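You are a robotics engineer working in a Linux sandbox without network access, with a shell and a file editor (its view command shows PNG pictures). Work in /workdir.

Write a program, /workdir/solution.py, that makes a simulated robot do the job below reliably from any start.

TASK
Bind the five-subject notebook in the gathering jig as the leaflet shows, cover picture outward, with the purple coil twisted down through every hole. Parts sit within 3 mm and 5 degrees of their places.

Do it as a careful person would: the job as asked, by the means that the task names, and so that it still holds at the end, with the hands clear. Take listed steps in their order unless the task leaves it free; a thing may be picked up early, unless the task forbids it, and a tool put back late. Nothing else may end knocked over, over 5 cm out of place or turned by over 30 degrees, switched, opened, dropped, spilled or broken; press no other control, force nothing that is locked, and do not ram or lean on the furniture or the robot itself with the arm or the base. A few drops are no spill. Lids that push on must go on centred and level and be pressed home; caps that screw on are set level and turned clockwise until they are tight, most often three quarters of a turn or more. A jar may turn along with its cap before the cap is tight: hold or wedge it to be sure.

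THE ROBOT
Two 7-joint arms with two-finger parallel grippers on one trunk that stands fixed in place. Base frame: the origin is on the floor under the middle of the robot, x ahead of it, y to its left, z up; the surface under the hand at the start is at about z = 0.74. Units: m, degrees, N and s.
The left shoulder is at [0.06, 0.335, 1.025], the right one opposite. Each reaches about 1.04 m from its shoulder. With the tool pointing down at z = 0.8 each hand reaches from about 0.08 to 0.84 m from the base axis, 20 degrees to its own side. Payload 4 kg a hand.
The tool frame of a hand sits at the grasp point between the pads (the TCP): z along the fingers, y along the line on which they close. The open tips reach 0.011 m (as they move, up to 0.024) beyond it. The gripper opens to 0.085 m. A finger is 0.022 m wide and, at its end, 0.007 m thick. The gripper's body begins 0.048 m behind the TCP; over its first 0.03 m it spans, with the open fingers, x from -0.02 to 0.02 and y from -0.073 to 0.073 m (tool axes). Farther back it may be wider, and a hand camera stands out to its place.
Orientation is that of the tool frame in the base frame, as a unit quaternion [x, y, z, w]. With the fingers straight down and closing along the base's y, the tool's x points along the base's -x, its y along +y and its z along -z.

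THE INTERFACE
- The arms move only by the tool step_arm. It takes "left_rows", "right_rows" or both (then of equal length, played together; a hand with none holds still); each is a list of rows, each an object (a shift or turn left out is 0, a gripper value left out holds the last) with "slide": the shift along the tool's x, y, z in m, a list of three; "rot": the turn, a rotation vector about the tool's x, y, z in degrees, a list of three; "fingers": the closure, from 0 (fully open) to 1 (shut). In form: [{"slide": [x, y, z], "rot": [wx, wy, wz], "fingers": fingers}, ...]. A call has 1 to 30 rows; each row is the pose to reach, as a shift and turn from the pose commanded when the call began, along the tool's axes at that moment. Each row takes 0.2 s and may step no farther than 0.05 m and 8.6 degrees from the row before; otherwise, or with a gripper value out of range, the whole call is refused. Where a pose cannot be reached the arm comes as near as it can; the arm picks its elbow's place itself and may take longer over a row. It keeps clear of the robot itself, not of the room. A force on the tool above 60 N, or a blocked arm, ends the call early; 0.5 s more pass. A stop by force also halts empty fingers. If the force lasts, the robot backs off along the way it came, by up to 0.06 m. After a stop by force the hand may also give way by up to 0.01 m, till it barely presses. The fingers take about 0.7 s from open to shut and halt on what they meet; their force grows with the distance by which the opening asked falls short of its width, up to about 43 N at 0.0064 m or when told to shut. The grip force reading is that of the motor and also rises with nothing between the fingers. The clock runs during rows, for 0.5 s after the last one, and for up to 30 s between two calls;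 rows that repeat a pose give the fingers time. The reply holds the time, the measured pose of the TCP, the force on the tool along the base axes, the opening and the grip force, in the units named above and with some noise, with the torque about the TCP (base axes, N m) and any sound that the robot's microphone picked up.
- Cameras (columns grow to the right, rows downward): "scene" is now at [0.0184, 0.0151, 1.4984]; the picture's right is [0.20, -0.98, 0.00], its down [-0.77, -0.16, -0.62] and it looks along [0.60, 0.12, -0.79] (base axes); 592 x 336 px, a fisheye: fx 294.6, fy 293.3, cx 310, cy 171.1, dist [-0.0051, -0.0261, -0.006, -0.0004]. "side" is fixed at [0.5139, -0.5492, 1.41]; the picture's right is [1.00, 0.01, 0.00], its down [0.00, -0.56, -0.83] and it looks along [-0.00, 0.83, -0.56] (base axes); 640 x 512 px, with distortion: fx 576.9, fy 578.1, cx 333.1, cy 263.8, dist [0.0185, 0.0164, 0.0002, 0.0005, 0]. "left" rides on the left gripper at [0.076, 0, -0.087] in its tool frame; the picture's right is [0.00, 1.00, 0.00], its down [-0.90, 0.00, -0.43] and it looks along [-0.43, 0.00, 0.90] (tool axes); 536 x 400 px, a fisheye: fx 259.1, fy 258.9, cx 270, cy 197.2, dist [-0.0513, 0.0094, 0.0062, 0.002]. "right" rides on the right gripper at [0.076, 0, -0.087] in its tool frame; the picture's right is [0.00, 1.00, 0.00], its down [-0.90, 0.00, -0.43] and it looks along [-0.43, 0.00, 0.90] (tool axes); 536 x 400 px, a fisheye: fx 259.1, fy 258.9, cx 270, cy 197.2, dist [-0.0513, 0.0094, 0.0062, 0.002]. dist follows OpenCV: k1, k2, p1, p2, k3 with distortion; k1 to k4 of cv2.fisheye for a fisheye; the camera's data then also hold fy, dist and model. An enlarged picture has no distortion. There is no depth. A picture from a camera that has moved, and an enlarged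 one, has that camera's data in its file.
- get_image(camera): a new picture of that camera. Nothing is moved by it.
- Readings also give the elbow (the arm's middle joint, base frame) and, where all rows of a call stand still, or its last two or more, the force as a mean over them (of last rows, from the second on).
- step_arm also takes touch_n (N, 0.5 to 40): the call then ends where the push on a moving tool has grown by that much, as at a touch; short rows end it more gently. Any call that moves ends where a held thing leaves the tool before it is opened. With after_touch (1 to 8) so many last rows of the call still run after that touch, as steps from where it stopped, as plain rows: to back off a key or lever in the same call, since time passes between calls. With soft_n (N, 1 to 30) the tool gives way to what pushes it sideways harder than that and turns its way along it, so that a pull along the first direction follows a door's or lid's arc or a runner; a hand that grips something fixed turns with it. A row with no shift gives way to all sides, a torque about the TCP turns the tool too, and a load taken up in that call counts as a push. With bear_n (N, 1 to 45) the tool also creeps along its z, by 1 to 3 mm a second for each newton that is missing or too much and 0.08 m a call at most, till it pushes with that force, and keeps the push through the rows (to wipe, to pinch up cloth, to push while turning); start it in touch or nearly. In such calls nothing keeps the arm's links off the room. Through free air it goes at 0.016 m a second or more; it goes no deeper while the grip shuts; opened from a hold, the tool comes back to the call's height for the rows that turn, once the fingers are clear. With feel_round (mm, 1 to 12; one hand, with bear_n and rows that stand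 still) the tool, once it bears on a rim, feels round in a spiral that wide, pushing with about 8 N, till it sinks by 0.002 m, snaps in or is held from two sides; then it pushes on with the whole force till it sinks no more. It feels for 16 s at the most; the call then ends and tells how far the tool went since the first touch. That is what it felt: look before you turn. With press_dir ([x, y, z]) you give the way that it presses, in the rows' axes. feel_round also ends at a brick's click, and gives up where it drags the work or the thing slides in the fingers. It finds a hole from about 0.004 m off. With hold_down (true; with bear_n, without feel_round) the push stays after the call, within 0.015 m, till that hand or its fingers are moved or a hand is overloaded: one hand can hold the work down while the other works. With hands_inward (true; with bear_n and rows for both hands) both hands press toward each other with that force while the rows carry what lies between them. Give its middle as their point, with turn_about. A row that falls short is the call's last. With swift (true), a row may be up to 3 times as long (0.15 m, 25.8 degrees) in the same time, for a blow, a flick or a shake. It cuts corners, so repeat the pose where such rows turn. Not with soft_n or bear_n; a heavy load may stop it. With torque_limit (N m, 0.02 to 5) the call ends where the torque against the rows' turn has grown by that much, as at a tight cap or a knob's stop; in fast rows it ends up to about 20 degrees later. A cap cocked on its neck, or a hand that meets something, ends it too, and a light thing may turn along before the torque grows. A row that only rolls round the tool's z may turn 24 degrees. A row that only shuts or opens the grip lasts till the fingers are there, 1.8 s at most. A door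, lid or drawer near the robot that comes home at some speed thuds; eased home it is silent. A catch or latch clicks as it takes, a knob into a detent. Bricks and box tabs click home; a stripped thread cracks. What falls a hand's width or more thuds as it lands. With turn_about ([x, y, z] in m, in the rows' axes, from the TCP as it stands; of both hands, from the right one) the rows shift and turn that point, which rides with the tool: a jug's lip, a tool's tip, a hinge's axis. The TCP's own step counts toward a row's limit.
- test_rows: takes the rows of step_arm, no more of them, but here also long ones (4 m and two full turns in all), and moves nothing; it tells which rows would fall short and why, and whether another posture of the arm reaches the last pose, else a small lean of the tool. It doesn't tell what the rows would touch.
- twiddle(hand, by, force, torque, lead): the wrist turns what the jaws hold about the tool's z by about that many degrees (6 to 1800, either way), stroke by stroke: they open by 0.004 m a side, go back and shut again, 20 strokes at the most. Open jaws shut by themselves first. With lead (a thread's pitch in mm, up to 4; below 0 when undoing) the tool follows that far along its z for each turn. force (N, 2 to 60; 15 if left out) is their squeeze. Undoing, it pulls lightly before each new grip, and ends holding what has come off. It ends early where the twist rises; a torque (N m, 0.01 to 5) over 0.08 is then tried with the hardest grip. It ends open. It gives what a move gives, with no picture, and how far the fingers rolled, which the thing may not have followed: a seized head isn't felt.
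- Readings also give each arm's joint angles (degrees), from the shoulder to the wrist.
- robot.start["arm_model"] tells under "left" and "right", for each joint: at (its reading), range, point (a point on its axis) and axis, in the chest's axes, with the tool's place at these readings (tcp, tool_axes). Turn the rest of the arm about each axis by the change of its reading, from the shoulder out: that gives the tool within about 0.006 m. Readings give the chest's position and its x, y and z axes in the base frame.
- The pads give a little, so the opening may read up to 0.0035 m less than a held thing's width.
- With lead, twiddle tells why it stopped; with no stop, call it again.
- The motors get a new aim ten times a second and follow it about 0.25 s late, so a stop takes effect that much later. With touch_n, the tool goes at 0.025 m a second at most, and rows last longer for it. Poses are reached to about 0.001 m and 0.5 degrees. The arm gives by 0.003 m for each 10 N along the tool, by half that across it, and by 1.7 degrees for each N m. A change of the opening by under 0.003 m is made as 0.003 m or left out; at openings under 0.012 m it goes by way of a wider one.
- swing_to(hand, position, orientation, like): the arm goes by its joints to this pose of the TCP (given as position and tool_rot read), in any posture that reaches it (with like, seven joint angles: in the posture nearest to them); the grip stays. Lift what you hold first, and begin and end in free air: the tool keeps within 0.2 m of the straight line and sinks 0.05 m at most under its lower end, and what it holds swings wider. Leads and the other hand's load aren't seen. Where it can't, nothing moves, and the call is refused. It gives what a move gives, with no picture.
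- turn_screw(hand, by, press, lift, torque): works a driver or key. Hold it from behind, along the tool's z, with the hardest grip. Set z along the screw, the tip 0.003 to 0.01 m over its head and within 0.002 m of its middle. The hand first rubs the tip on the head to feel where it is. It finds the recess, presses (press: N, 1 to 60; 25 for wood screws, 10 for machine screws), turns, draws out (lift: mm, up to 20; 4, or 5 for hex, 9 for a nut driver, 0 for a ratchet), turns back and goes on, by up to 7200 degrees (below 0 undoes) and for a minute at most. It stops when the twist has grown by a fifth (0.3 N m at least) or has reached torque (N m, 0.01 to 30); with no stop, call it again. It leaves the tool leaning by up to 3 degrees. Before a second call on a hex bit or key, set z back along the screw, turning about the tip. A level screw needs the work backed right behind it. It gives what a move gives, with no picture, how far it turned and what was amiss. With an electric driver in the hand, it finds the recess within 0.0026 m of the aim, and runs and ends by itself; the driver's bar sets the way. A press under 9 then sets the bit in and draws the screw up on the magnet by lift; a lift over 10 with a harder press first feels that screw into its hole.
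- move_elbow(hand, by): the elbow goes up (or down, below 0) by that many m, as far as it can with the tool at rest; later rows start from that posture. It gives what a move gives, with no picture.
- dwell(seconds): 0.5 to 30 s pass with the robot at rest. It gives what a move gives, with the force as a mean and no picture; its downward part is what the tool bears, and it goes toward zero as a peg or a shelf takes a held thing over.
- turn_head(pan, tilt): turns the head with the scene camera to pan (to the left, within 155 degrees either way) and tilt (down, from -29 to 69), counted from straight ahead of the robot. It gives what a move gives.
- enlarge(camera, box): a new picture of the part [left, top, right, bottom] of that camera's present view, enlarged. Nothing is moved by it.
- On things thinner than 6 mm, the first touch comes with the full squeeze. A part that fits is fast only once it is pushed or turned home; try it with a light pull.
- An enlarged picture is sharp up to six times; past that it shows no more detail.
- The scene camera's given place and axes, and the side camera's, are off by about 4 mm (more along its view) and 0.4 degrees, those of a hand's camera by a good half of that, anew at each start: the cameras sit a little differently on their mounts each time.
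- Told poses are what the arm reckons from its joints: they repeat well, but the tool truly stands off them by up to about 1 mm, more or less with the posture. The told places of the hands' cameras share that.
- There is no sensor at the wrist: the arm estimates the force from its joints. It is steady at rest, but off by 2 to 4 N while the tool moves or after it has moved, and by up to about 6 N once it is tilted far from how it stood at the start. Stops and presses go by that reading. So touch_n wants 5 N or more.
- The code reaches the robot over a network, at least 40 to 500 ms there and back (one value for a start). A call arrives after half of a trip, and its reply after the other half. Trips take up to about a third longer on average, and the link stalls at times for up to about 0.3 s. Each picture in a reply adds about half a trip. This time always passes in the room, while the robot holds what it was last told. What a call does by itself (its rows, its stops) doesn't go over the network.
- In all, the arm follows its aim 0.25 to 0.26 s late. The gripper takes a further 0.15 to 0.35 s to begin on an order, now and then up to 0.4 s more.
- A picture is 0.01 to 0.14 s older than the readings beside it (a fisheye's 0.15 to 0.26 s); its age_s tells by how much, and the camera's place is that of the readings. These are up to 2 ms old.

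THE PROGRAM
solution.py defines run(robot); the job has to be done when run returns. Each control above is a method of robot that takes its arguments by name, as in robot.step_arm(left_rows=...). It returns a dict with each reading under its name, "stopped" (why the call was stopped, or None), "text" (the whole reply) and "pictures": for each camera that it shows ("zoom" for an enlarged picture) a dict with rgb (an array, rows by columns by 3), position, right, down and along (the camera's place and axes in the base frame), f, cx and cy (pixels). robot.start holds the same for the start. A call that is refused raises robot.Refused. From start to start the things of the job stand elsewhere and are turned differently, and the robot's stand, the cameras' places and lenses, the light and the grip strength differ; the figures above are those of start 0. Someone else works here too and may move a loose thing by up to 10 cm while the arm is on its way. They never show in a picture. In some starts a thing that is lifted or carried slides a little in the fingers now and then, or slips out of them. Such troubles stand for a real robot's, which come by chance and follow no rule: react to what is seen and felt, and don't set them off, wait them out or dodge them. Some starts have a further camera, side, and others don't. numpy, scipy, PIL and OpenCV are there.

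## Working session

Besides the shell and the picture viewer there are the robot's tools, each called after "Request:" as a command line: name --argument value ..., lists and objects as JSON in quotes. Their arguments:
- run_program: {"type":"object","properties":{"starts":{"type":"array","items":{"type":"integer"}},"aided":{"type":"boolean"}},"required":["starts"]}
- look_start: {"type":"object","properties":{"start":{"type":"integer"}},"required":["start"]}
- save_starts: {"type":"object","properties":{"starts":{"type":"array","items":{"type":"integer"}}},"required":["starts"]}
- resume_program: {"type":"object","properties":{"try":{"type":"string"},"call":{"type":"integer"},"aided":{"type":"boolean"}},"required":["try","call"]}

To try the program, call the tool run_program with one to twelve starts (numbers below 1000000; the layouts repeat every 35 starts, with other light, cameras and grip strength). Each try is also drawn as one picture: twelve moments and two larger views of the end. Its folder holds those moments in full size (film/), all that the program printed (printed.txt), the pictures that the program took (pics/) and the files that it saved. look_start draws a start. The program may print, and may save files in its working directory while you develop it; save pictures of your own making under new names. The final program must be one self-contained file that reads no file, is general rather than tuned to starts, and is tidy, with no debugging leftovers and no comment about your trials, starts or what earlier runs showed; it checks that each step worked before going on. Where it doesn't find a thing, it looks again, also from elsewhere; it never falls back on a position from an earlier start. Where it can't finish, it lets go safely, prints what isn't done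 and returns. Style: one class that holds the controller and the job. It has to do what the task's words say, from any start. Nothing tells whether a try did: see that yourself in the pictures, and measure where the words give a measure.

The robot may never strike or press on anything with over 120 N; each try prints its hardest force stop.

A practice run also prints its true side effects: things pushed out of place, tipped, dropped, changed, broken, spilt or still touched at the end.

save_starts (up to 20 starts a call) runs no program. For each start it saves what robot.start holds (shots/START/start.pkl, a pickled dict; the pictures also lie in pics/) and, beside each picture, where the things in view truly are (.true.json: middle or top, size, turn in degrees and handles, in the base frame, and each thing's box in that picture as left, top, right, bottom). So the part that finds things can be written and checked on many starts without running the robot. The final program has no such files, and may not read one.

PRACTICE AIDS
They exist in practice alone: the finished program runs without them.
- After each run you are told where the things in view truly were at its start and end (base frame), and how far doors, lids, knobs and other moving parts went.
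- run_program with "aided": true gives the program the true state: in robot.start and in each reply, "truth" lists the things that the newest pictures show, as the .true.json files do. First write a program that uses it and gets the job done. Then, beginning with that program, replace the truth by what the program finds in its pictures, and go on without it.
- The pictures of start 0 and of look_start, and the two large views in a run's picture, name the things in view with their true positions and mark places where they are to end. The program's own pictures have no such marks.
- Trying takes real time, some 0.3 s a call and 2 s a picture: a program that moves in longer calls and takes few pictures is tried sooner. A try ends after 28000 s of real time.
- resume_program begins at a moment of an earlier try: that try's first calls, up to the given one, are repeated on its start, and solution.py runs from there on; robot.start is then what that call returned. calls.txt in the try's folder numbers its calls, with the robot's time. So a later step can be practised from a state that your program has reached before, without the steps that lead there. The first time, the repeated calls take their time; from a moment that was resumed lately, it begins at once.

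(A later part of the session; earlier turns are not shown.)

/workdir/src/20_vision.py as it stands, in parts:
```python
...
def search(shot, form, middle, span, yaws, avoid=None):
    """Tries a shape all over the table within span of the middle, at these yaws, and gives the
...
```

Request:
run_program --starts '[210,211,212,213,214,215,216,217,218,219,220,221]' --aided true

```text
start 210: the program ran to its end; ended at 463 s after 161 calls; force stops 0; side effects: none; picture: runs/047_start210/film.png
truly, at the start (base frame, m): back board middle [0.539, -0.028, 0.829], turned -98.0 degrees; punched section middle [0.708, 0.351, 0.829], turned -95.0 degrees; punched section middle [0.662, -0.044, 0.829], turned -98.0 degrees; punched section middle [0.585, 0.362, 0.829], turned -95.0 degrees; punched section middle [0.477, -0.02, 0.829], turned -98.0 degrees; punched section middle [0.6, -0.036, 0.829], turned -98.0 degrees; front cover middle [0.647, 0.356, 0.829], turned -95.0 degrees; short binding coil middle [0.509, 0.369, 0.837], turned -95.0 degrees; collating rack middle [0.56, -0.031, 0.77], turned -98.0 degrees; sample board middle [0.513, -0.228, 0.755], turned -90.0 degrees; sample board middle [0.513, -0.31, 0.755], turned -90.0 degrees; sample board middle [0.669, -0.228, 0.755], turned -91.0 degrees; drying rack middle [0.591, -0.31, 0.747], turned -90.0 degrees; sample board middle [0.513, -0.392, 0.755], turned -91.0 degrees; sample board middle [0.669, -0.31, 0.755], turned -89.0 degrees; collating rack middle [0.606, 0.36, 0.78], turned -95.0 degrees
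truly, at the end (base frame, m): back board middle [0.62, 0.142, 0.843], turned -90.0 degrees; punched section middle [0.721, 0.222, 0.747], turned -111.0 degrees; punched section middle [0.633, 0.01, 0.836], turned -100.0 degrees; punched section middle [0.585, 0.362, 0.829], turned -95.0 degrees; punched section middle [0.477, -0.02, 0.829], turned -98.0 degrees; punched section middle [0.594, -0.035, 0.83], turned -98.0 degrees; front cover middle [0.647, 0.356, 0.829], turned -95.0 degrees; short binding coil middle [0.509, 0.369, 0.837], turned -95.0 degrees; sample board middle [0.513, -0.31, 0.755], turned -90.0 degrees; sample board middle [0.513, -0.392, 0.755], turned -91.0 degrees; sample board middle [0.513, -0.228, 0.755], turned -90.0 degrees; back cover middle [0.483, -0.52, 0.774], turned 180.0 degrees; cover rest middle [0.483, -0.52, 0.747], turned -90.0 degrees
DROP green left 15 25 193.6
LOST green
SETBACK the fallen green sheet has no free edge within reach 247.8
DROP blue left 13 24 275.1
LOST blue
SETBACK the fallen blue sheet has no free edge within reach 436.2

start 211: the program ran to its end; ended at 802 s after 328 calls; force stops 0; side effects: none; picture: runs/047_start211/film.png
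truly, at the start (base frame, m): back board middle [0.597, 0.011, 0.829], turned -106.0 degrees; punched section middle [0.722, 0.453, 0.829], turned -59.0 degrees; punched section middle [0.716, -0.023, 0.829], turned -106.0 degrees; punched section middle [0.616, 0.39, 0.829], turned -59.0 degrees; punched section middle [0.537, 0.028, 0.829], turned -106.0 degrees; punched section middle [0.656, -0.006, 0.829], turned -106.0 degrees; front cover middle [0.669, 0.422, 0.829], turned -59.0 degrees; short binding coil middle [0.551, 0.351, 0.837], turned -59.0 degrees; sample board middle [0.563, -0.178, 0.755], turned -90.0 degrees; collating rack middle [0.617, 0.005, 0.77], turned -106.0 degrees; sample board middle [0.563, -0.26, 0.755], turned -90.0 degrees; collating rack middle [0.634, 0.401, 0.78], turned -59.0 degrees; drying rack middle [0.641, -0.26, 0.747], turned -90.0 degrees; sample board middle [0.719, -0.178, 0.755], turned -91.0 degrees; sample board middle [0.563, -0.342, 0.755], turned -91.0 degrees; sample board middle [0.719, -0.26, 0.755], turned -89.0 degrees
truly, at the end (base frame, m): back board middle [0.551, 0.192, 0.744], turned -9.0 degrees; punched section middle [0.669, 0.19, 0.843], turned -90.0 degrees; punched section middle [0.667, 0.189, 0.844], turned -90.0 degrees; punched section middle [0.665, 0.191, 0.844], turned -90.0 degrees; punched section middle [0.662, 0.192, 0.844], turned -90.0 degrees; punched section middle [0.66, 0.198, 0.845], turned -90.0 degrees; front cover middle [0.765, 0.285, 0.744], turned -95.0 degrees; short binding coil middle [0.551, 0.351, 0.837], turned -59.0 degrees; back cover middle [0.533, -0.47, 0.774], turned 180.0 degrees; sample board middle [0.563, -0.342, 0.755], turned -91.0 degrees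; sample board middle [0.563, -0.26, 0.755], turned -90.0 degrees; cover rest middle [0.533, -0.47, 0.747], turned -90.0 degrees
DROP back board left 15 24 134.0
LOST back board
SETBACK the fallen back board sheet has no free edge within reach 243.7
DROP blue right 18 25 343.9
LOST blue
REFUSED swing left [ -3.  20. -25.  94.   8.  33. 157.] [-19.  14. -27.  93. -59.  68. -81.]
DONE blue 481.9
DROP yellow left 10 24 530.9
LOST yellow
DROP cover left 15 24 602.9
LOST cover
SETBACK the cover sheet has fallen and was not found 794.2

start 212: the program ran to its end; ended at 763 s after 298 calls; force stops 0; side effects: none; picture: runs/047_start212/film.png
truly, at the start (base frame, m): back board middle [0.661, -0.08, 0.829], turned -105.0 degrees; punched section middle [0.713, 0.353, 0.829], turned -96.0 degrees; punched section middle [0.78, -0.111, 0.829], turned -105.0 degrees; punched section middle [0.59, 0.366, 0.829], turned -96.0 degrees; punched section middle [0.6, -0.064, 0.829], turned -105.0 degrees; punched section middle [0.72, -0.095, 0.829], turned -105.0 degrees; front cover middle [0.651, 0.359, 0.829], turned -96.0 degrees; short binding coil middle [0.514, 0.374, 0.837], turned -96.0 degrees; sample board middle [0.563, -0.228, 0.755], turned -90.0 degrees; sample board middle [0.563, -0.31, 0.755], turned -90.0 degrees; sample board middle [0.563, -0.392, 0.755], turned -91.0 degrees; collating rack middle [0.681, -0.085, 0.77], turned -105.0 degrees; drying rack middle [0.641, -0.31, 0.747], turned -90.0 degrees; sample board middle [0.719, -0.228, 0.755], turned -91.0 degrees
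truly, at the end (base frame, m): back board middle [0.721, 0.033, 0.749], turned 124.0 degrees; punched section middle [0.669, 0.141, 0.843], turned -90.0 degrees; punched section middle [0.666, 0.14, 0.844], turned -90.0 degrees; punched section middle [0.664, 0.139, 0.844], turned -90.0 degrees; punched section middle [0.662, 0.14, 0.845], turned -90.0 degrees; punched section middle [0.705, -0.221, 0.762], turned -129.0 degrees; front cover middle [0.651, 0.359, 0.829], turned -96.0 degrees; short binding coil middle [0.514, 0.374, 0.837], turned -96.0 degrees; sample board middle [0.563, -0.31, 0.755], turned -90.0 degrees; sample board middle [0.563, -0.392, 0.755], turned -91.0 degrees
DROP back board left 17 25 150.5
LOST back board
SETBACK the fallen back board sheet has no free edge within reach 201.8
DROP blue right 11 27 262.8
LOST blue
REFUSED swing right [ -19.   52.  -14.   81.  -80.   58. -172.] [  1.  20. -18.  65. -40.  81.  73.]
REFUSED swing right [ -19.   52.  -14.   81.  -80.   58. -172.] [ -9.  36. -16.  73. -60.  70. -50.]
REFUSED swing right [-10.  36. -18.  73. -59.  69. -50.] [  1.  20. -18.  65. -40.  81.  73.]
DONE blue 415.4
DROP white right 12 25 501.4
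LOST white
LOST again
SETBACK the white sheet has fallen and was not found 761.4

start 213: the program ran to its end; ended at 367 s after 128 calls; force stops 0; side effects: none; picture: runs/047_start213/film.png
truly, at the start (base frame, m): back board middle [0.607, -0.021, 0.829], turned -90.0 degrees; punched section middle [0.688, 0.379, 0.829], turned -95.0 degrees; punched section middle [0.731, -0.022, 0.829], turned -90.0 degrees; punched section middle [0.564, 0.389, 0.829], turned -95.0 degrees; punched section middle [0.545, -0.021, 0.829], turned -90.0 degrees; punched section middle [0.669, -0.022, 0.829], turned -90.0 degrees; front cover middle [0.626, 0.384, 0.829], turned -95.0 degrees; short binding coil middle [0.489, 0.395, 0.837], turned -95.0 degrees; sample board middle [0.513, -0.178, 0.755], turned -90.0 degrees; sample board middle [0.513, -0.26, 0.755], turned -90.0 degrees; sample board middle [0.513, -0.342, 0.755], turned -91.0 degrees; drying rack middle [0.591, -0.26, 0.747], turned -90.0 degrees; collating rack middle [0.585, 0.387, 0.78], turned -95.0 degrees; collating rack middle [0.628, -0.022, 0.77], turned -90.0 degrees; sample board middle [0.669, -0.178, 0.755], turned -91.0 degrees
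truly, at the end (base frame, m): back board middle [0.62, 0.19, 0.843], turned -90.0 degrees; punched section middle [0.659, 0.315, 0.785], turned -7.0 degrees; punched section middle [0.768, -0.048, 0.782], turned -57.0 degrees; punched section middle [0.564, 0.389, 0.829], turned -95.0 degrees; punched section middle [0.545, -0.021, 0.829], turned -90.0 degrees; punched section middle [0.67, -0.022, 0.829], turned -90.0 degrees; front cover middle [0.626, 0.384, 0.829], turned -95.0 degrees; short binding coil middle [0.489, 0.395, 0.837], turned -95.0 degrees; sample board middle [0.513, -0.342, 0.755], turned -91.0 degrees; back cover middle [0.483, -0.47, 0.774], turned 180.0 degrees; sample board middle [0.513, -0.26, 0.755], turned -90.0 degrees; cover rest middle [0.483, -0.47, 0.747], turned -90.0 degrees; sample board middle [0.513, -0.178, 0.755], turned -90.0 degrees
DROP green left 16 24 189.8
LOST green
SETBACK the fallen green sheet has no free edge within reach 246.8
DROP blue left 12 26 278.5
LOST blue
SETBACK the fallen blue sheet has no free edge within reach 337.5

start 214: the program ran to its end; ended at 406 s after 145 calls; force stops 0; side effects: none; picture: runs/047_start214/film.png
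truly, at the start (base frame, m): back board middle [0.632, -0.105, 0.829], turned -93.0 degrees; punched section middle [0.716, 0.315, 0.829], turned -107.0 degrees; punched section middle [0.756, -0.111, 0.829], turned -93.0 degrees; punched section middle [0.598, 0.352, 0.829], turned -107.0 degrees; punched section middle [0.57, -0.102, 0.829], turned -93.0 degrees; punched section middle [0.694, -0.108, 0.829], turned -93.0 degrees; front cover middle [0.657, 0.334, 0.829], turned -108.0 degrees; short binding coil middle [0.525, 0.375, 0.837], turned -108.0 degrees; sample board middle [0.513, -0.228, 0.755], turned -90.0 degrees; sample board middle [0.513, -0.31, 0.755], turned -90.0 degrees; drying rack middle [0.591, -0.31, 0.747], turned -90.0 degrees; sample board middle [0.513, -0.392, 0.755], turned -91.0 degrees; collating rack middle [0.653, -0.106, 0.77], turned -93.0 degrees; sample board middle [0.669, -0.228, 0.755], turned -91.0 degrees; collating rack middle [0.618, 0.346, 0.78], turned -107.0 degrees; sample board middle [0.669, -0.31, 0.755], turned -89.0 degrees
truly, at the end (base frame, m): back board middle [0.683, -0.103, 0.822], turned -93.0 degrees; punched section middle [0.674, 0.336, 0.824], turned -108.0 degrees; punched section middle [0.756, -0.111, 0.829], turned -93.0 degrees; punched section middle [0.598, 0.352, 0.829], turned -108.0 degrees; punched section middle [0.57, -0.102, 0.829], turned -93.0 degrees; punched section middle [0.695, -0.108, 0.829], turned -93.0 degrees; front cover middle [0.648, 0.337, 0.83], turned -108.0 degrees; short binding coil middle [0.525, 0.375, 0.837], turned -108.0 degrees; sample board middle [0.513, -0.31, 0.755], turned -90.0 degrees; sample board middle [0.513, -0.392, 0.755], turned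 -91.0 degrees; sample board middle [0.513, -0.228, 0.755], turned -90.0 degrees; back cover middle [0.483, -0.52, 0.774], turned 180.0 degrees; cover rest middle [0.483, -0.52, 0.747], turned -90.0 degrees
DROP back board left 9 26 155.4
LOST back board
SETBACK the fallen back board sheet has no free edge within reach 210.8
DROP green left 11 25 234.5
LOST green
SETBACK the green sheet has fallen and was not found 403.7

start 215: the program ran to its end; ended at 374 s after 184 calls; force stops 0; side effects: none; picture: runs/047_start215/film.png
truly, at the start (base frame, m): back board middle [0.567, 0.05, 0.829], turned -74.0 degrees; punched section middle [0.714, 0.475, 0.829], turned -82.0 degrees; punched section middle [0.686, 0.085, 0.829], turned -74.0 degrees; punched section middle [0.591, 0.457, 0.829], turned -82.0 degrees; punched section middle [0.507, 0.033, 0.829], turned -74.0 degrees; punched section middle [0.626, 0.067, 0.829], turned -74.0 degrees; front cover middle [0.653, 0.466, 0.829], turned -82.0 degrees; short binding coil middle [0.516, 0.445, 0.837], turned -82.0 degrees; sample board middle [0.513, -0.128, 0.755], turned -90.0 degrees; sample board middle [0.513, -0.21, 0.755], turned -90.0 degrees; collating rack middle [0.587, 0.056, 0.77], turned -74.0 degrees; collating rack middle [0.612, 0.46, 0.78], turned -82.0 degrees; sample board middle [0.513, -0.292, 0.755], turned -91.0 degrees; drying rack middle [0.591, -0.21, 0.747], turned -90.0 degrees; sample board middle [0.669, -0.128, 0.755], turned -91.0 degrees
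truly, at the end (base frame, m): back board middle [0.618, 0.242, 0.843], turned -90.0 degrees; punched section middle [0.668, 0.465, 0.824], turned -82.0 degrees; punched section middle [0.616, 0.241, 0.844], turned -90.0 degrees; punched section middle [0.587, 0.455, 0.802], turned -83.0 degrees; punched section middle [0.507, 0.033, 0.829], turned -74.0 degrees; punched section middle [0.626, 0.067, 0.829], turned -74.0 degrees; front cover middle [0.644, 0.464, 0.83], turned -82.0 degrees; short binding coil middle [0.517, 0.445, 0.837], turned -83.0 degrees; back cover middle [0.483, -0.42, 0.774], turned 180.0 degrees; cover rest middle [0.483, -0.42, 0.747], turned -90.0 degrees; sample board middle [0.513, -0.292, 0.755], turned -91.0 degrees; sample board middle [0.513, -0.21, 0.755], turned -90.0 degrees; sample board middle [0.513, -0.128, 0.755], turned -90.0 degrees
DROP green left 10 26 153.0
LOST green
SETBACK the green sheet has fallen and was not found 281.0
DROP pink left 12 25 323.0
LOST pink
SETBACK the fallen pink sheet has no free edge within reach 372.1

start 216: the program ran to its end; ended at 671 s after 276 calls; force stops 0; side effects: none; picture: runs/047_start216/film.png
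truly, at the start (base frame, m): back board middle [0.565, -0.041, 0.829], turned -82.0 degrees; punched section middle [0.619, 0.389, 0.829], turned -81.0 degrees; punched section middle [0.688, -0.024, 0.829], turned -82.0 degrees; punched section middle [0.497, 0.369, 0.829], turned -81.0 degrees; punched section middle [0.504, -0.05, 0.829], turned -82.0 degrees; punched section middle [0.627, -0.032, 0.829], turned -82.0 degrees; front cover middle [0.559, 0.379, 0.829], turned -81.0 degrees; short binding coil middle [0.422, 0.357, 0.837], turned -81.0 degrees; collating rack middle [0.518, 0.372, 0.78], turned -81.0 degrees; sample board middle [0.463, -0.178, 0.755], turned -90.0 degrees; collating rack middle [0.586, -0.038, 0.77], turned -82.0 degrees; sample board middle [0.463, -0.26, 0.755], turned -90.0 degrees; sample board middle [0.619, -0.178, 0.755], turned -91.0 degrees; drying rack middle [0.541, -0.26, 0.747], turned -90.0 degrees; sample board middle [0.619, -0.26, 0.755], turned -89.0 degrees; sample board middle [0.463, -0.342, 0.755], turned -91.0 degrees
truly, at the end (base frame, m): back board middle [0.568, 0.19, 0.843], turned -90.0 degrees; punched section middle [0.566, 0.194, 0.844], turned -90.0 degrees; punched section middle [0.564, 0.189, 0.844], turned -90.0 degrees; punched section middle [0.561, 0.191, 0.844], turned -90.0 degrees; punched section middle [0.516, -0.047, 0.802], turned -82.0 degrees; punched section middle [0.628, -0.032, 0.829], turned -82.0 degrees; front cover middle [0.562, 0.364, 0.829], turned -99.0 degrees; short binding coil middle [0.414, 0.387, 0.877], turned -134.0 degrees; sample board middle [0.463, -0.342, 0.755], turned -91.0 degrees; sample board middle [0.463, -0.26, 0.755], turned -90.0 degrees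; back cover middle [0.433, -0.47, 0.774], turned 180.0 degrees; cover rest middle [0.433, -0.47, 0.747], turned -90.0 degrees; sample board middle [0.463, -0.178, 0.755], turned -90.0 degrees; collating rack middle [0.521, 0.37, 0.78], turned -99.0 degrees; drying rack middle [0.541, -0.26, 0.747], turned -90.0 degrees
DROP blue left 9 26 193.4
LOST blue
DONE blue 316.9
DROP pink left 12 24 339.4
LOST pink
REFUSED swing right [ 24.  54. -40.  92.  10. -29. 146.] [ -9.  33. -31.  71. -54.  82. -81.]
DONE pink 482.1
DROP yellow left 12 26 507.1
LOST yellow
SETBACK the yellow sheet has fallen and was not found 670.3

start 217: the program ran to its end; ended at 457 s after 158 calls; force stops 0; side effects: none; picture: runs/047_start217/film.png
truly, at the start (base frame, m): back board middle [0.483, -0.037, 0.829], turned -89.0 degrees; punched section middle [0.69, 0.301, 0.829], turned -102.0 degrees; punched section middle [0.607, -0.035, 0.829], turned -89.0 degrees; punched section middle [0.569, 0.327, 0.829], turned -102.0 degrees; punched section middle [0.421, -0.037, 0.829], turned -89.0 degrees; punched section middle [0.545, -0.036, 0.829], turned -89.0 degrees; front cover middle [0.63, 0.314, 0.829], turned -102.0 degrees; short binding coil middle [0.494, 0.342, 0.837], turned -102.0 degrees; collating rack middle [0.59, 0.322, 0.78], turned -102.0 degrees; sample board middle [0.463, -0.228, 0.755], turned -90.0 degrees; collating rack middle [0.504, -0.036, 0.77], turned -89.0 degrees; sample board middle [0.463, -0.31, 0.755], turned -90.0 degrees; sample board middle [0.619, -0.228, 0.755], turned -91.0 degrees; drying rack middle [0.541, -0.31, 0.747], turned -90.0 degrees; sample board middle [0.619, -0.31, 0.755], turned -89.0 degrees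; sample board middle [0.463, -0.392, 0.755], turned -91.0 degrees
truly, at the end (base frame, m): back board middle [0.436, -0.028, 0.823], turned -89.0 degrees; punched section middle [0.653, 0.316, 0.834], turned -102.0 degrees; punched section middle [0.607, -0.035, 0.829], turned -89.0 degrees; punched section middle [0.569, 0.327, 0.829], turned -102.0 degrees; punched section middle [0.411, -0.038, 0.83], turned -89.0 degrees; punched section middle [0.545, -0.036, 0.829], turned -89.0 degrees; front cover middle [0.62, 0.316, 0.83], turned -102.0 degrees; short binding coil middle [0.494, 0.342, 0.837], turned -102.0 degrees; sample board middle [0.463, -0.31, 0.755], turned -90.0 degrees; sample board middle [0.463, -0.392, 0.755], turned -91.0 degrees; sample board middle [0.463, -0.228, 0.755], turned -90.0 degrees; back cover middle [0.433, -0.52, 0.774], turned 180.0 degrees; cover rest middle [0.433, -0.52, 0.747], turned -90.0 degrees; drying rack middle [0.541, -0.31, 0.747], turned -90.0 degrees
DROP back board left 9 24 152.9
LOST back board
SETBACK the fallen back board sheet has no free edge within reach 311.7
DROP green left 10 25 337.5
LOST green
SETBACK the fallen green sheet has no free edge within reach 454.0

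start 218: the program ran to its end; ended at 365 s after 147 calls; force stops 0; side effects: none; picture: runs/047_start218/film.png
truly, at the start (base frame, m): back board middle [0.552, -0.036, 0.829], turned -87.0 degrees; punched section middle [0.747, 0.337, 0.829], turned -81.0 degrees; punched section middle [0.676, -0.029, 0.829], turned -87.0 degrees; punched section middle [0.624, 0.318, 0.829], turned -81.0 degrees; punched section middle [0.49, -0.04, 0.829], turned -87.0 degrees; punched section middle [0.614, -0.032, 0.829], turned -87.0 degrees; front cover middle [0.686, 0.327, 0.829], turned -81.0 degrees; short binding coil middle [0.549, 0.307, 0.837], turned -82.0 degrees; sample board middle [0.513, -0.228, 0.755], turned -90.0 degrees; collating rack middle [0.573, -0.035, 0.77], turned -87.0 degrees; sample board middle [0.513, -0.31, 0.755], turned -90.0 degrees; collating rack middle [0.645, 0.321, 0.78], turned -81.0 degrees; drying rack middle [0.591, -0.31, 0.747], turned -90.0 degrees; sample board middle [0.669, -0.228, 0.755], turned -91.0 degrees; sample board middle [0.513, -0.392, 0.755], turned -91.0 degrees
truly, at the end (base frame, m): back board middle [0.62, 0.141, 0.843], turned -90.0 degrees; punched section middle [0.618, 0.142, 0.843], turned -90.0 degrees; punched section middle [0.616, 0.157, 0.844], turned -90.0 degrees; punched section middle [0.618, 0.349, 0.803], turned -76.0 degrees; punched section middle [0.49, -0.04, 0.829], turned -87.0 degrees; punched section middle [0.614, -0.032, 0.829], turned -87.0 degrees; front cover middle [0.687, 0.328, 0.829], turned -81.0 degrees; short binding coil middle [0.55, 0.308, 0.837], turned -81.0 degrees; sample board middle [0.513, -0.31, 0.755], turned -90.0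 degrees; sample board middle [0.513, -0.392, 0.755], turned -91.0 degrees; sample board middle [0.513, -0.228, 0.755], turned -90.0 degrees; back cover middle [0.483, -0.52, 0.774], turned 180.0 degrees; cover rest middle [0.483, -0.52, 0.747], turned -90.0 degrees
DROP blue left 19 24 215.1
LOST blue
SETBACK the fallen blue sheet has no free edge within reach 272.6
DROP pink left 11 23 292.6
LOST pink
SETBACK the fallen pink sheet has no free edge within reach 362.9

start 219: the program ran to its end; ended at 360 s after 140 calls; force stops 0; side effects: none; picture: runs/047_start219/film.png
truly, at the start (base frame, m): back board middle [0.571, 0.011, 0.829], turned -81.0 degrees; punched section middle [0.665, 0.439, 0.829], turned -105.0 degrees; punched section middle [0.693, 0.03, 0.829], turned -81.0 degrees; punched section middle [0.546, 0.472, 0.829], turned -105.0 degrees; punched section middle [0.509, 0.002, 0.829], turned -81.0 degrees; punched section middle [0.632, 0.021, 0.829], turned -81.0 degrees; front cover middle [0.606, 0.456, 0.829], turned -105.0 degrees; short binding coil middle [0.472, 0.491, 0.837], turned -105.0 degrees; sample board middle [0.463, -0.128, 0.755], turned -90.0 degrees; sample board middle [0.463, -0.21, 0.755], turned -90.0 degrees; drying rack middle [0.541, -0.21, 0.747], turned -90.0 degrees; sample board middle [0.619, -0.128, 0.755], turned -91.0 degrees; sample board middle [0.463, -0.292, 0.755], turned -91.0 degrees; collating rack middle [0.566, 0.466, 0.78], turned -105.0 degrees; collating rack middle [0.592, 0.014, 0.77], turned -81.0 degrees; sample board middle [0.619, -0.21, 0.755], turned -89.0 degrees
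truly, at the end (base frame, m): back board middle [0.614, 0.018, 0.82], turned -81.0 degrees; punched section middle [0.623, 0.446, 0.839], turned -106.0 degrees; punched section middle [0.693, 0.03, 0.829], turned -81.0 degrees; punched section middle [0.546, 0.472, 0.829], turned -105.0 degrees; punched section middle [0.509, 0.002, 0.829], turned -81.0 degrees; punched section middle [0.633, 0.021, 0.829], turned -81.0 degrees; front cover middle [0.596, 0.458, 0.83], turned -105.0 degrees; short binding coil middle [0.472, 0.491, 0.837], turned -105.0 degrees; back cover middle [0.433, -0.42, 0.774], turned 180.0 degrees; cover rest middle [0.433, -0.42, 0.747], turned -90.0 degrees; sample board middle [0.463, -0.292, 0.755], turned -91.0 degrees; sample board middle [0.463, -0.21, 0.755], turned -90.0 degrees; sample board middle [0.463, -0.128, 0.755], turned -90.0 degrees; sample board middle [0.463, -0.548, 0.755], turned -90.0 degrees; drying rack middle [0.541, -0.21, 0.747], turned -90.0 degrees
DROP back board left 9 25 142.9
LOST back board
SETBACK the fallen back board sheet has no free edge within reach 192.4
DROP green left 11 25 215.2
LOST green
SETBACK the green sheet has fallen and was not found 358.0

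start 220: the program ran to its end; ended at 532 s after 225 calls; force stops 0; side effects: none; picture: runs/047_start220/film.png
truly, at the start (base frame, m): back board middle [0.555, -0.065, 0.829], turned -82.0 degrees; punched section middle [0.737, 0.319, 0.829], turned -100.0 degrees; punched section middle [0.677, -0.047, 0.829], turned -82.0 degrees; punched section middle [0.615, 0.341, 0.829], turned -100.0 degrees; punched section middle [0.493, -0.074, 0.829], turned -82.0 degrees; punched section middle [0.616, -0.056, 0.829], turned -82.0 degrees; front cover middle [0.676, 0.33, 0.829], turned -100.0 degrees; short binding coil middle [0.54, 0.355, 0.837], turned -100.0 degrees; collating rack middle [0.576, -0.062, 0.77], turned -82.0 degrees; sample board middle [0.513, -0.228, 0.755], turned -90.0 degrees; sample board middle [0.513, -0.31, 0.755], turned -90.0 degrees; sample board middle [0.669, -0.228, 0.755], turned -91.0 degrees; drying rack middle [0.591, -0.31, 0.747], turned -90.0 degrees; sample board middle [0.513, -0.392, 0.755], turned -91.0 degrees; sample board middle [0.669, -0.31, 0.755], turned -89.0 degrees
truly, at the end (base frame, m): back board middle [0.498, -0.07, 0.824], turned -85.0 degrees; punched section middle [0.619, 0.141, 0.843], turned -90.0 degrees; punched section middle [0.617, 0.143, 0.844], turned 90.0 degrees; punched section middle [0.614, 0.143, 0.844], turned -90.0 degrees; punched section middle [0.475, -0.074, 0.83], turned -85.0 degrees; punched section middle [0.609, -0.064, 0.829], turned -85.0 degrees; front cover middle [0.676, 0.33, 0.829], turned -100.0 degrees; short binding coil middle [0.54, 0.355, 0.837], turned -100.0 degrees; collating rack middle [0.568, -0.067, 0.77], turned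 -85.0 degrees; sample board middle [0.513, -0.228, 0.755], turned -90.0 degrees; sample board middle [0.513, -0.31, 0.755], turned -90.0 degrees; sample board middle [0.669, -0.228, 0.755], turned -91.0 degrees; drying rack middle [0.591, -0.31, 0.747], turned -90.0 degrees; sample board middle [0.669, -0.31, 0.755], turned -89.0 degrees; sample board middle [0.513, -0.392, 0.755], turned -91.0 degrees; back cover middle [0.483, -0.52, 0.774], turned 180.0 degrees
DROP back board left 10 25 142.5
LOST back board
SETBACK the back board sheet has fallen and was not found 295.0
DROP blue left 10 24 346.4
LOST blue
REFUSED swing left [-15.  21. -24.  73. -47.  84.  90.] [  39.   46.   12.   34.   21.  110. -115.]
DONE blue 497.1
SETBACK the yellow sheet is not in its rack 526.7

start 221: the program ran to its end; ended at 477 s after 198 calls; force stops 0; side effects: none; picture: runs/047_start221/film.png
truly, at the start (base frame, m): back board middle [0.62, -0.02, 0.829], turned -63.0 degrees; punched section middle [0.753, 0.354, 0.829], turned -111.0 degrees; punched section middle [0.73, 0.037, 0.829], turned -63.0 degrees; punched section middle [0.638, 0.398, 0.829], turned -111.0 degrees; punched section middle [0.564, -0.048, 0.829], turned -63.0 degrees; punched section middle [0.675, 0.008, 0.829], turned -63.0 degrees; front cover middle [0.696, 0.376, 0.829], turned -111.0 degrees; short binding coil middle [0.567, 0.425, 0.837], turned -111.0 degrees; sample board middle [0.563, -0.178, 0.755], turned -90.0 degrees; collating rack middle [0.638, -0.01, 0.77], turned -63.0 degrees; sample board middle [0.563, -0.26, 0.755], turned -90.0 degrees; drying rack middle [0.641, -0.26, 0.747], turned -90.0 degrees; sample board middle [0.719, -0.178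, 0.755], turned -91.0 degrees; sample board middle [0.563, -0.342, 0.755], turned -91.0 degrees
truly, at the end (base frame, m): back board middle [0.535, 0.217, 0.744], turned -49.0 degrees; punched section middle [0.667, 0.189, 0.843], turned -90.0 degrees; punched section middle [0.665, 0.193, 0.844], turned -90.0 degrees; punched section middle [0.663, 0.191, 0.844], turned -90.0 degrees; punched section middle [0.564, -0.048, 0.829], turned -63.0 degrees; punched section middle [0.675, 0.008, 0.829], turned -63.0 degrees; front cover middle [0.701, 0.368, 0.829], turned -115.0 degrees; short binding coil middle [0.551, 0.451, 0.881], turned -144.0 degrees; collating rack middle [0.663, 0.386, 0.78], turned -115.0 degrees; leaflet middle [0.941, 0.172, 0.873], turned -91.0 degrees; collating rack middle [0.638, -0.01, 0.77], turned -63.0 degrees; back cover middle [0.533, -0.47, 0.774], turned 180.0 degrees; sample board middle [0.563, -0.342, 0.755], turned -91.0 degrees; sample board middle [0.563, -0.26, 0.755], turned -90.0 degrees; cover rest middle [0.533, -0.47, 0.747], turned -90.0 degrees
DROP back board left 18 25 144.1
LOST back board
SETBACK the fallen back board sheet has no free edge within reach 204.7
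DROP green left 11 24 229.0
LOST green
DROP pink left 12 25 329.1
LOST pink
DONE pink 475.7
```

```bash
cd /workdir; for r in runs/047_*; do echo == ${r: -3}; awk '/^DROP/{on=1; print $0; n=0} on&&/^ marks/{m=m" "$2$3} on&&/^ fallen/{print "   "$0, m; m=""} on&&/^   T/&&n==0{n=1; s=""; k=split($0,a,")"); for(i=1;i<=k;i++) if(a[i]!~/\|0 (79|80|78|77)$/) s=s a[i]")"; print "   "s} on&&/^ (options|pinch)/{print "   "$0} /^(DONE|SETBACK)/{print "   "$0; on=0}' $r/log.txt | cut -c1-170; done
```

```text
== 210
DROP green left 15 25 193.6
    p(115.1 83.1 -77.5|-21 4))
    fallen [0.719 0.222 0.75 ] 4 0.79  [1.004,0.061] [0.013,0.138]
    options 0
   SETBACK the fallen green sheet has no free edge within reach 247.8
DROP blue left 13 24 275.1
    p(115.1 83.1 -77.5|-21 4) p(12.9 -128.9 -5.1|-10 109) p(-24.4 -173.9 -17.8|-8 85))
    fallen [ 0.632 -0.009  0.796] 65 0.24  [-0.009,0.011] [0.006,0.003]
    fallen [ 0.742 -0.041  0.8  ] 123 0.04  [-0.001,-0.006] [0.002,0.003]
    fallen [0.633 0.01  0.838] 109 0.72  [0.017,0.011] [0.045,0.002]
    options 185
   SETBACK the fallen blue sheet has no free edge within reach 436.2
== 211
DROP back board left 15 24 134.0
      T b(-49.0 45.1 -56.7|102 48))
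    fallen [0.52  0.167 0.811] 72 0.37  [0.035,-0.021] [0.007,0.006]
    fallen [ 0.657 -0.005  0.843] 101 0.57  [-0.046,-0.008] [0.16,0.004]
    options 497
   SETBACK the fallen back board sheet has no free edge within reach 243.7
DROP blue right 18 25 343.9
      T b(-101.1 3.1 -118.6|81 3) p(-13.2 -67.9 -17.9|75 76))
    fallen [0.653 0.121 0.829] 76 0.83  [0.591,-0.032] [0.097,0.002]
    options 416
    pinch left -14.0 [ 0.  0. -0.] [-0.001  0.034  0.093] [ 0.52 -0.25 -0.81] [ -2.  16. -22.  98.   2.  32. 162.]
   DONE blue 481.9
DROP yellow left 10 24 530.9
      T b(-101.1 3.1 -118.6|81 3) p(-128.6 -160.9 -37.2|-16 78))
DROP cover left 15 24 602.9
      T b(-101.1 3.1 -118.6|81 3) f(109.7 96.1 -81.5|-5 3))
    fallen [0.674 0.255 0.81 ] 76 0.34  [0.04,-0.023] [-0.142,0.139]
    fallen [0.664 0.199 0.87 ] 72 0.21  [-0.006,0.016] [0.036,-0.045]
    fallen [0.749 0.248 0.794] 55 0.27  [0.015,0.013] [-0.143,0.141]
    fallen [0.729 0.22  0.813] 79 0.27  [0.015,-0.009] [0.255,-0.258]
    fallen [0.665 0.26  0.803] 67 0.51  [0.001,-0.003] [0.119,-0.122]
    fallen [0.661 0.198 0.86 ] 89 0.54  [0.002,0.059] [0.545,-0.548]
   SETBACK the cover sheet has fallen and was not found 794.2
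== 212
DROP back board left 17 25 150.5
      T b(65.5 -105.9 -84.2|213 174))
    fallen [0.72  0.032 0.751] 174 0.95  [0.023,1.096] [0.008,0.006]
    options 0
   SETBACK the fallen back board sheet has no free edge within reach 201.8
DROP blue right 11 27 262.8
      T b(65.5 -105.9 -84.2|213 174) p(151.9 -271.9 -38.5|-15 149) p(51.6 -233.9 -5.4|-15 78))
    fallen [ 0.815 -0.133  0.781] 150 0.67  [0.277,0.008] [0.005,0.045]
    options 96
    pinch right 5.6 [-10.   0.   0.] [-0.001 -0.034  0.13 ] [ 0.45  0.84 -0.3 ] [ -23.   53.  -13.   84.  -79.   61. -168.]
   DONE blue 415.4
DROP white right 12 25 501.4
      T b(65.5 -105.9 -84.2|214 174) p(47.2 -355.9 -61.0|-45 22))
    fallen [ 0.707 -0.215  0.775] 21 0.79  [0.993,-0.05] [0.008,0.118]
    options 56
    pinch right 30.7 [30.  0.  0.] [-0.001  0.023  0.018] [ 0.14 -0.62 -0.77] [ 38.  65.  16.  21.  24. 106. 159.]
    fallen [0.427 0.034 0.853] 76 0.12  [-0.004,0.013] [0.008,0.005]
    fallen [ 0.675 -0.221  0.778] 162 0.44  [-0.091,0.044] [0.026,0.008]
    fallen [0.378 0.061 0.81 ] 80 0.02  [0.013,0.016] [0.004,0.004]
   SETBACK the white sheet has fallen and was not found 761.4
== 213
DROP green left 16 24 189.8
    p(47.4 126.1 -50.8|83 39))
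    fallen [0.658 0.315 0.787] 38 0.75  [0.663,0.016] [0.161,0.009]
    options 214
   SETBACK the fallen green sheet has no free edge within reach 246.8
DROP blue left 12 26 278.5
    p(47.4 126.1 -50.8|83 39) p(155.3 -236.9 -34.9|33 153))
    fallen [ 0.769 -0.048  0.785] 154 0.78  [0.332,-0.009] [0.022,0.003]
    options 140
   SETBACK the fallen blue sheet has no free edge within reach 337.5
== 214
DROP back board left 9 26 155.4
      T b(64.6 -241.9 -10.2|-3 71) p(75.2 -246.9 -1.2|-3 78))
    fallen [ 0.687 -0.107  0.813] 70 0.59  [0.175,0.004] [0.011,0.021]
    options 52
   SETBACK the fallen back board sheet has no free edge within reach 210.8
DROP green left 11 25 234.5
      T b(64.6 -241.9 -10.2|-3 71) p(55.4 197.1 -9.8|-18 106) p(75.2 -246.9 -1.2|-3 78) f(28.8 198.1 -8.4|-18 88))
    fallen [0.664 0.36  0.799] 72 0.42  [-0.035,0.008] [0.021,0.005]
    fallen [0.83  0.335 0.8  ] 120 0.17  [0.007,-0.001] [0.001,0.005]
    fallen [0.676 0.367 0.8  ] 114 0.37  [0.032,-0.004] [0.004,0.002]
   SETBACK the green sheet has fallen and was not found 403.7
== 215
DROP green left 10 26 153.0
    p(48.5 225.1 -11.0|8 105) f(23.8 225.1 -9.3|8 88))
    fallen [0.65  0.502 0.804] 61 0.27  [-0.007,0.019] [0.001,0.001]
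    fallen [0.768 0.585 0.837] 42 0.04  [0.0,-0.001] [0.0,0.0]
    fallen [0.62  0.48  0.798] 122 0.1  [0.009,0.001] [0.008,0.003]
   SETBACK the green sheet has fallen and was not found 281.0
DROP pink left 12 25 323.0
      T b(-3.0 3.1 -0.8|0 76) p(54.3 226.1 -9.0|8 100) p(-5.2 2.1 -0.2|0 76) p(-26.4 215.1 -46.6|7 40) f(29.7 226.1 -8.2|8 83) s(-101.5 206.1 -24.3|7 90))
    fallen [0.588 0.454 0.802] 40 0.91  [1.286,-0.007] [0.173,0.014]
    options 6
   SETBACK the fallen pink sheet has no free edge within reach 372.1
== 216
DROP blue left 9 26 193.4
    p(141.9 -205.9 -10.8|-7 14))
    fallen [ 0.708 -0.017  0.808] 14 0.89  [1.16,-0.066] [0.225,0.006]
    options 28
    pinch left 1.5 [10.  0.  0.] [-0.001  0.034  0.055] [-0.08 -0.97 -0.23] [ -16.   72.  -33.   49.  -46.   79. -144.]
   DONE blue 316.9
DROP pink left 12 24 339.4
      T b(-3.0 1.1 -0.8|0 76) p(-5.2 5.1 -0.2|0 76) p(-7.2 0.1 -0.5|0 76) p(-65.4 183.1 -50.4|8 33) p(58.5 -220.9 -4.2|8 78) f(-8.5 190.1 -16.0|9 78))
    fallen [0.498 0.372 0.806] 33 0.94  [1.333,0.008] [0.012,0.141]
    options 15
    pinch right 16.0 [-30.   0.  -0.] [-0.001 -0.034  0.111] [ 0.4   0.88 -0.25] [ 18.  55. -46. 101.   8. -35. 154.]
   DONE pink 482.1
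DROP yellow left 12 26 507.1
    p(-47.1 -235.9 -50.2|8 0) p(58.5 -220.9 -4.2|8 78) f(-6.5 175.1 -15.7|-9 78) s(-160.6 198.1 5.9|-44 98))
    fallen [ 0.491 -0.059  0.797] 118 0.16  [0.008,0.002] [0.003,0.001]
    fallen [ 0.494 -0.044  0.797] 118 0.22  [0.0,-0.002] [0.009,0.007]
    fallen [ 0.471 -0.03   0.801] 61 0.11  [-0.004,-0.004] [0.001,0.004]
   SETBACK the yellow sheet has fallen and was not found 670.3
== 217
DROP back board left 9 24 152.9
      T b(-129.6 -166.9 -43.4|1 106) p(-155.4 -176.9 -40.9|1 88))
    fallen [ 0.567 -0.065  0.793] 55 0.17  [0.022,-0.021] [0.003,0.003]
    fallen [ 0.574 -0.05   0.839] 120 0.11  [0.006,0.006] [0.002,0.002]
    fallen [ 0.544 -0.035  0.837] 95 0.65  [-0.147,0.013] [0.041,0.007]
    options 29
   SETBACK the fallen back board sheet has no free edge within reach 311.7
DROP green left 10 25 337.5
      T b(-129.6 -166.9 -43.4|1 106) p(82.2 177.1 5.1|-12 112) p(-155.4 -176.9 -40.9|1 88) f(50.4 177.1 -4.6|-12 88))
    fallen [0.641 0.348 0.806] 113 0.47  [0.023,0.019] [0.023,0.008]
    fallen [0.651 0.317 0.837] 67 0.87  [-0.068,-0.016] [0.007,0.119]
    options 13
   SETBACK the fallen green sheet has no free edge within reach 454.0
== 218
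DROP blue left 19 24 215.1
   )
    fallen [0.615 0.155 0.852] 101 0.65  [-0.28,0.079] [0.206,0.005]
    options 2
   SETBACK the fallen blue sheet has no free edge within reach 272.6
DROP pink left 11 23 292.6
    p(3.9 210.1 -40.2|14 33) f(67.3 189.1 -2.6|9 78))
    fallen [0.618 0.347 0.805] 33 0.88  [1.24,0.018] [0.113,0.007]
    options 0
   SETBACK the fallen pink sheet has no free edge within reach 362.9
== 219
DROP back board left 9 25 142.9
      T b(46.3 -220.9 -15.5|9 66) p(63.4 -217.9 -3.3|9 78))
    fallen [0.615 0.018 0.821] 67 0.85  [0.45,0.001] [0.007,0.011]
    options 22
   SETBACK the fallen back board sheet has no free edge within reach 192.4
DROP green left 11 25 215.2
      T b(46.3 -220.9 -15.5|9 66) p(51.8 207.1 4.8|-16 110) p(63.4 -217.9 -3.3|9 78) f(26.8 219.1 -8.8|-15 88))
    fallen [0.616 0.466 0.816] 111 0.44  [0.047,0.01] [0.003,0.041]
    fallen [0.619 0.459 0.815] 65 0.37  [-0.009,0.023] [0.006,0.071]
    fallen [0.627 0.493 0.796] 115 0.37  [0.012,-0.008] [0.001,0.005]
   SETBACK the green sheet has fallen and was not found 358.0
== 220
DROP back board left 10 25 142.5
      T b(-110.0 -208.9 -39.0|8 105) p(-132.7 -214.9 -36.9|8 88))
    fallen [ 0.338 -0.027  0.762] 18 0.35  [-0.091,-0.019] [0.017,0.026]
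    fallen [ 0.495 -0.081  0.82 ] 84 0.51  [-0.026,-0.001] [0.018,0.006]
    fallen [ 0.344 -0.025  0.778] 150 0.19  [0.001,0.02] [0.011,0.017]
   SETBACK the back board sheet has fallen and was not found 295.0
DROP blue left 10 24 346.4
      T b(-110.0 -208.9 -39.0|8 105) p(131.7 -169.9 -45.1|7 17) p(-132.7 -214.9 -36.9|8 88))
    fallen [ 0.748 -0.029  0.776] 169 0.63  [-0.006,0.075] [0.161,0.006]
    options 15
    pinch right 20.8 [-30.   0.  -0.] [-0.001  0.034  0.074] [-0.    0.86 -0.51] [ -11.   70.  -25.   35.  -36.   81. -158.]
   DONE blue 497.1
   SETBACK the yellow sheet is not in its rack 526.7
== 221
DROP back board left 18 25 144.1
      T b(-116.8 28.1 -121.4|41 2))
    fallen [0.534 0.217 0.745] 3 0.96  [1.214,-0.017] [0.008,0.008]
    options 0
   SETBACK the fallen back board sheet has no free edge within reach 204.7
DROP green left 11 24 229.0
      T b(-116.8 28.1 -121.4|41 2) p(85.1 167.1 0.5|-21 79))
DROP pink left 12 25 329.1
      T b(-116.8 28.1 -121.4|41 2) p(-3.0 0.1 -0.8|0 76) p(-6.2 4.1 -0.4|0 76) p(-25.0 209.1 -43.3|-21 33) f(28.0 187.1 -9.6|-21 78))
    fallen [0.639 0.398 0.806] 33 0.83  [1.107,-0.011] [0.101,0.007]
    options 27
    pinch right 3.9 [-20.   0.   0.] [-0.001 -0.034  0.093] [ 0.51  0.81 -0.27] [ 29.  55. -27.  85.  10. -28. 140.]
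   DONE pink 475.7
```

```bash
cd /workdir; for f in runs/0[23]*/log.txt; do grep -q '^LOST' $f && { echo == $f; grep -A12 '^LOST' $f | grep -E '^(LOST|lost|   T|stopped|SETB)' | sed -E 's/[bpf]\([^)]*\|0 (7[6-9]|80)\)//g' | cut -c1-230; }; done
```

```text
== runs/029_start18/log.txt
LOST yellow
lost l 276.1 [0.5766, -0.0564, 0.9689] F [0.5, -0.1, 0.0] T [-0.01, 0.1, -0.15] w 0.0 j7 -132.0 stopped in row 7 (left hand): the held thing left the tool; the commanded pose is now the measured one
   T     p(-71.5 -196.9 -27.1|10 78)
== runs/031_start43/log.txt
LOST yellow
lost l 295.2 [0.5383, 0.0656, 1.1055] F [0.7, 0.4, 0.0] T [-0.16, 0.04, 0.04] w 0.0 j7 -119.9 stopped in row 17 (left hand): the held thing left the tool; the commanded pose is now the measured one
   T     p(-72.0 -114.9 -58.7|6 38) p(-3.6 -170.9 -15.1|3 78)
== runs/031_start46/log.txt
LOST green
lost l 155.5 [0.7272, 0.3591, 0.9694] F [1.0, -0.5, -1.6] T [0.13, 0.14, 0.03] w 0.0 j7 -74.3 stopped in row 7 (left hand): the held thing left the tool; the commanded pose is now the measured one
   T  p(84.1 164.1 0.3|-21 78)
== runs/033_start41/log.txt
LOST pink
lost l 246.8 [0.5023, 0.3681, 0.9644] F [0.1, 2.0, 0.9] T [-0.46, 0.05, 0.1] w 0.0 j7 -93.2 stopped in row 7 (left hand): the held thing left the tool; the commanded pose is now the measured one
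   T    p(-69.5 180.1 -26.8|9 78)
== runs/033_start54/log.txt
LOST white
lost l 318.1 [0.671, -0.0423, 0.9674] F [0.4, -2.1, 0.1] T [0.48, -0.16, 0.16] w 0.0 j7 -129.7 stopped in row 7 (left hand): the held thing left the tool; the commanded pose is now the measured one
   T      p(68.3 -182.9 -2.5|14 78)
== runs/035_start51/log.txt
LOST green
lost l 170.1 [0.6937, 0.4675, 0.96] F [2.8, 0.0, 3.2] T [0.04, 0.58, -0.3] w 0.0 j7 -89.4 stopped in row 7 (left hand): the held thing left the tool; the commanded pose is now the measured one
   T  p(119.5 228.1 6.6|12 78)
== runs/035_start78/log.txt
LOST green
lost l 185.1 [0.7248, 0.3368, 0.9802] F [0.1, -0.3, 1.2] T [0.02, -0.03, -0.04] w 0.0 j7 -95.0 stopped in row 8 (left hand): the held thing left the tool; the commanded pose is now the measured one
   T  p(127.4 199.1 8.0|9 78)
== runs/036_start85/log.txt
LOST cover
lost l 322.3 [0.6107, 0.3945, 0.9749] F [-1.2, -1.1, 1.2] T [0.37, -0.21, -0.02] w 0.0 j7 -96.5 stopped in row 8 (left hand): the held thing left the tool; the commanded pose is now the measured one
   T      p(-13.2 2.1 -0.6|1 80) f(40.8 199.1 -7.3|15 78)
== runs/039_start146/log.txt
LOST green
lost l 175.2 [0.6165, 0.388, 1.0179] F [-0.1, -0.4, -1.5] T [-0.05, 0.07, -0.03] w 0.0 j7 -92.4 stopped in row 10 (left hand): the held thing left the tool; the commanded pose is now the measured one
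   T  p(50.6 201.1 -5.6|9 78)
LOST pink
lost l 257.5 [0.5008, 0.3697, 0.9585] F [0.7, 0.4, -2.3] T [-0.39, 0.31, 0.05] w 0.0 j7 -93.1 stopped in row 7 (left hand): the held thing left the tool; the commanded pose is now the measured one
   T    p(-69.5 180.1 -26.8|9 78)
== runs/039_start148/log.txt
LOST blue
lost l 209.9 [0.6756, -0.0214, 0.9995] F [0.5, -1.1, 0.0] T [0.06, 0.02, 0.24] w 0.0 j7 63.0 stopped in row 9 (left hand): the held thing left the tool; the commanded pose is now the measured one
   T   p(109.9 -153.9 -47.9|3 29)
== runs/039_start152/log.txt
LOST pink
lost l 267.6 [0.6096, 0.3624, 1.0754] F [0.0, 1.2, 1.4] T [-0.03, -0.11, -0.06] w 0.0 j7 -68.2 stopped in row 12 (left hand): the held thing left the tool; the commanded pose is now the measured one
   T    p(-90.5 236.1 -34.5|-23 101) f(12.2 201.1 -12.4|-15 79)
```

```bash
cd /workdir; awk '/^DROP pink/{on=1} on' runs/047_start221/log.txt | cut -c1-200 | head -40; python3 - <<'EOF'
import cv2,numpy as np,glob,re
out=[]
for r in ('221','216'):
    L=open(f'runs/047_start{r}/log.txt').read(); L=L[L.index('DROP pink'):]; n=re.search(r'\nat [^\n]*\n +\[n(\d+)',L).group(1)
    out.append(cv2.imread(f'runs/047_start{r}/n{n}.jpg'))
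cv2.imwrite('v/a.png',np.concatenate(out,0))
EOF
```

```text
DROP pink left 12 25 329.1
saved lost3 329.1
LOST pink
lost l 329.1 [0.6228, 0.4034, 1.0952] F [-3.1, 0.3, -0.7] T [-0.05, -0.54, 0.09] w 0.0048 j7 -60.2 
time_s: 329.1
left_position: [0.6228, 0.4034, 1.0952]
left_tool_rot: [0.822, 0.567, 0.026, 0.037]
left_contact_force: [-3.1, 0.3, -0.7]
left_mean force: [-3.06, 0.33, -0.85]
left_ft_torque: [-0.05, -0.54, 0.09]
left_gripper_width: 0.0048
left_gripper_force: 0.0
left_joint angles: [-8.8, 33.1, 0.4, 5
   T b(-116.8 28.1 -121.4|41 2) p(-3.0 0.1 -0.8|0 76) p(-6.2 4.1 -0.4|0 76) p(-25.0 209.1 -43.3|-21 33) f(28.0 187.1 -9.6|-21 78)
   [n026 t329]
 find pink None rack [ 1.49 -0.91 -0.14] 0.35 sheet [-0.01 -0.81 -0.01  0.   -0.41  0.23] 0.08 True
   [n027 t337]
 marks [1.107, -0.011]
 marks [0.101, 0.007]
 fallen [0.639 0.398 0.806] 33 0.83
   [n028 t382]
   T b(-116.8 28.1 -121.4|41 2) p(-3.0 0.1 -0.8|0 76) p(-6.2 4.1 -0.4|0 76) p(-25.0 209.1 -43.3|-21 33) f(28.0 187.1 -9.6|-21 78)
 options 27
 handover left 30 15 -1 [[-19.  22. -32.  88. -60.  70. -79.]
 [-16.  20. -20.  64. -45.  94.  83.]]
 pinch right 3.9 [-20.   0.   0.] [-0.001 -0.034  0.093] [ 0.51  0.81 -0.27] [ 29.  55. -27.  85.  10. -28. 140.]
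at 0.0 r 411.3 [0.6274, 0.34, 0.8233] F [0.4, -1.4, -2.0] T [0.31, -0.19, 0.12] w 0.0248 j7 136.2 
   [n029 t411]
pinched r 413.5 [0.6273, 0.3412, 0.8271] F [0.3, -1.6, -0.6] T [0.84, -0.6, 0.54] w 0.0056 j7 135.9 
lifted r 418.9 [0.6281, 0.34, 0.9931] F [0.6, 0.1, -2.2] T [0.14, -0.32, 0.14] w 0.0024 j7 134.7 
   T b(-116.8 28.1 -121.4|41 2) p(-3.0 0.1 -0.8|0 76) p(-6.2 4.1 -0.4|0 76) p(-47.0 207.1 116.3|-32 37) f(31.9 179.1 -8.9|-25 78) s(-124.9 262.1 16.3|-54 115)
 held [-0.07  0.07  3.48 -0.69  0.5  -0.33] 0.61
   [n030 t436]
taken l 453.7 [0.4997, 0.0702, 1.234] F [-1.8, 4.1, 1.2] T [-0.18, -0.22, 0.29] w 0.0024 j7 85.1 
giver r 453.7 [0.4989, -0.02, 1.2075] F [-0.6, 1.1, -3.1] T [0.28, -0.16, -0.09] w 0.0024 j7 -78.6 
   [n031 t454]
 held [-0.82  0.09  0.58  0.75 -0.17  0.16] 0.78
   [n032 t465]
in 0.0 l 471.1 [0.6623, 0.2027, 0.9313] F [-0.6, 2.4, 2.0] T [0.1, -0.02, 0.03] w 0.0024 j7 94.7 
 stack [-0.4   3.09  0.36  0.84  0.52  1.46] 0.72 [ 0.22  0.02 -0.01]
```

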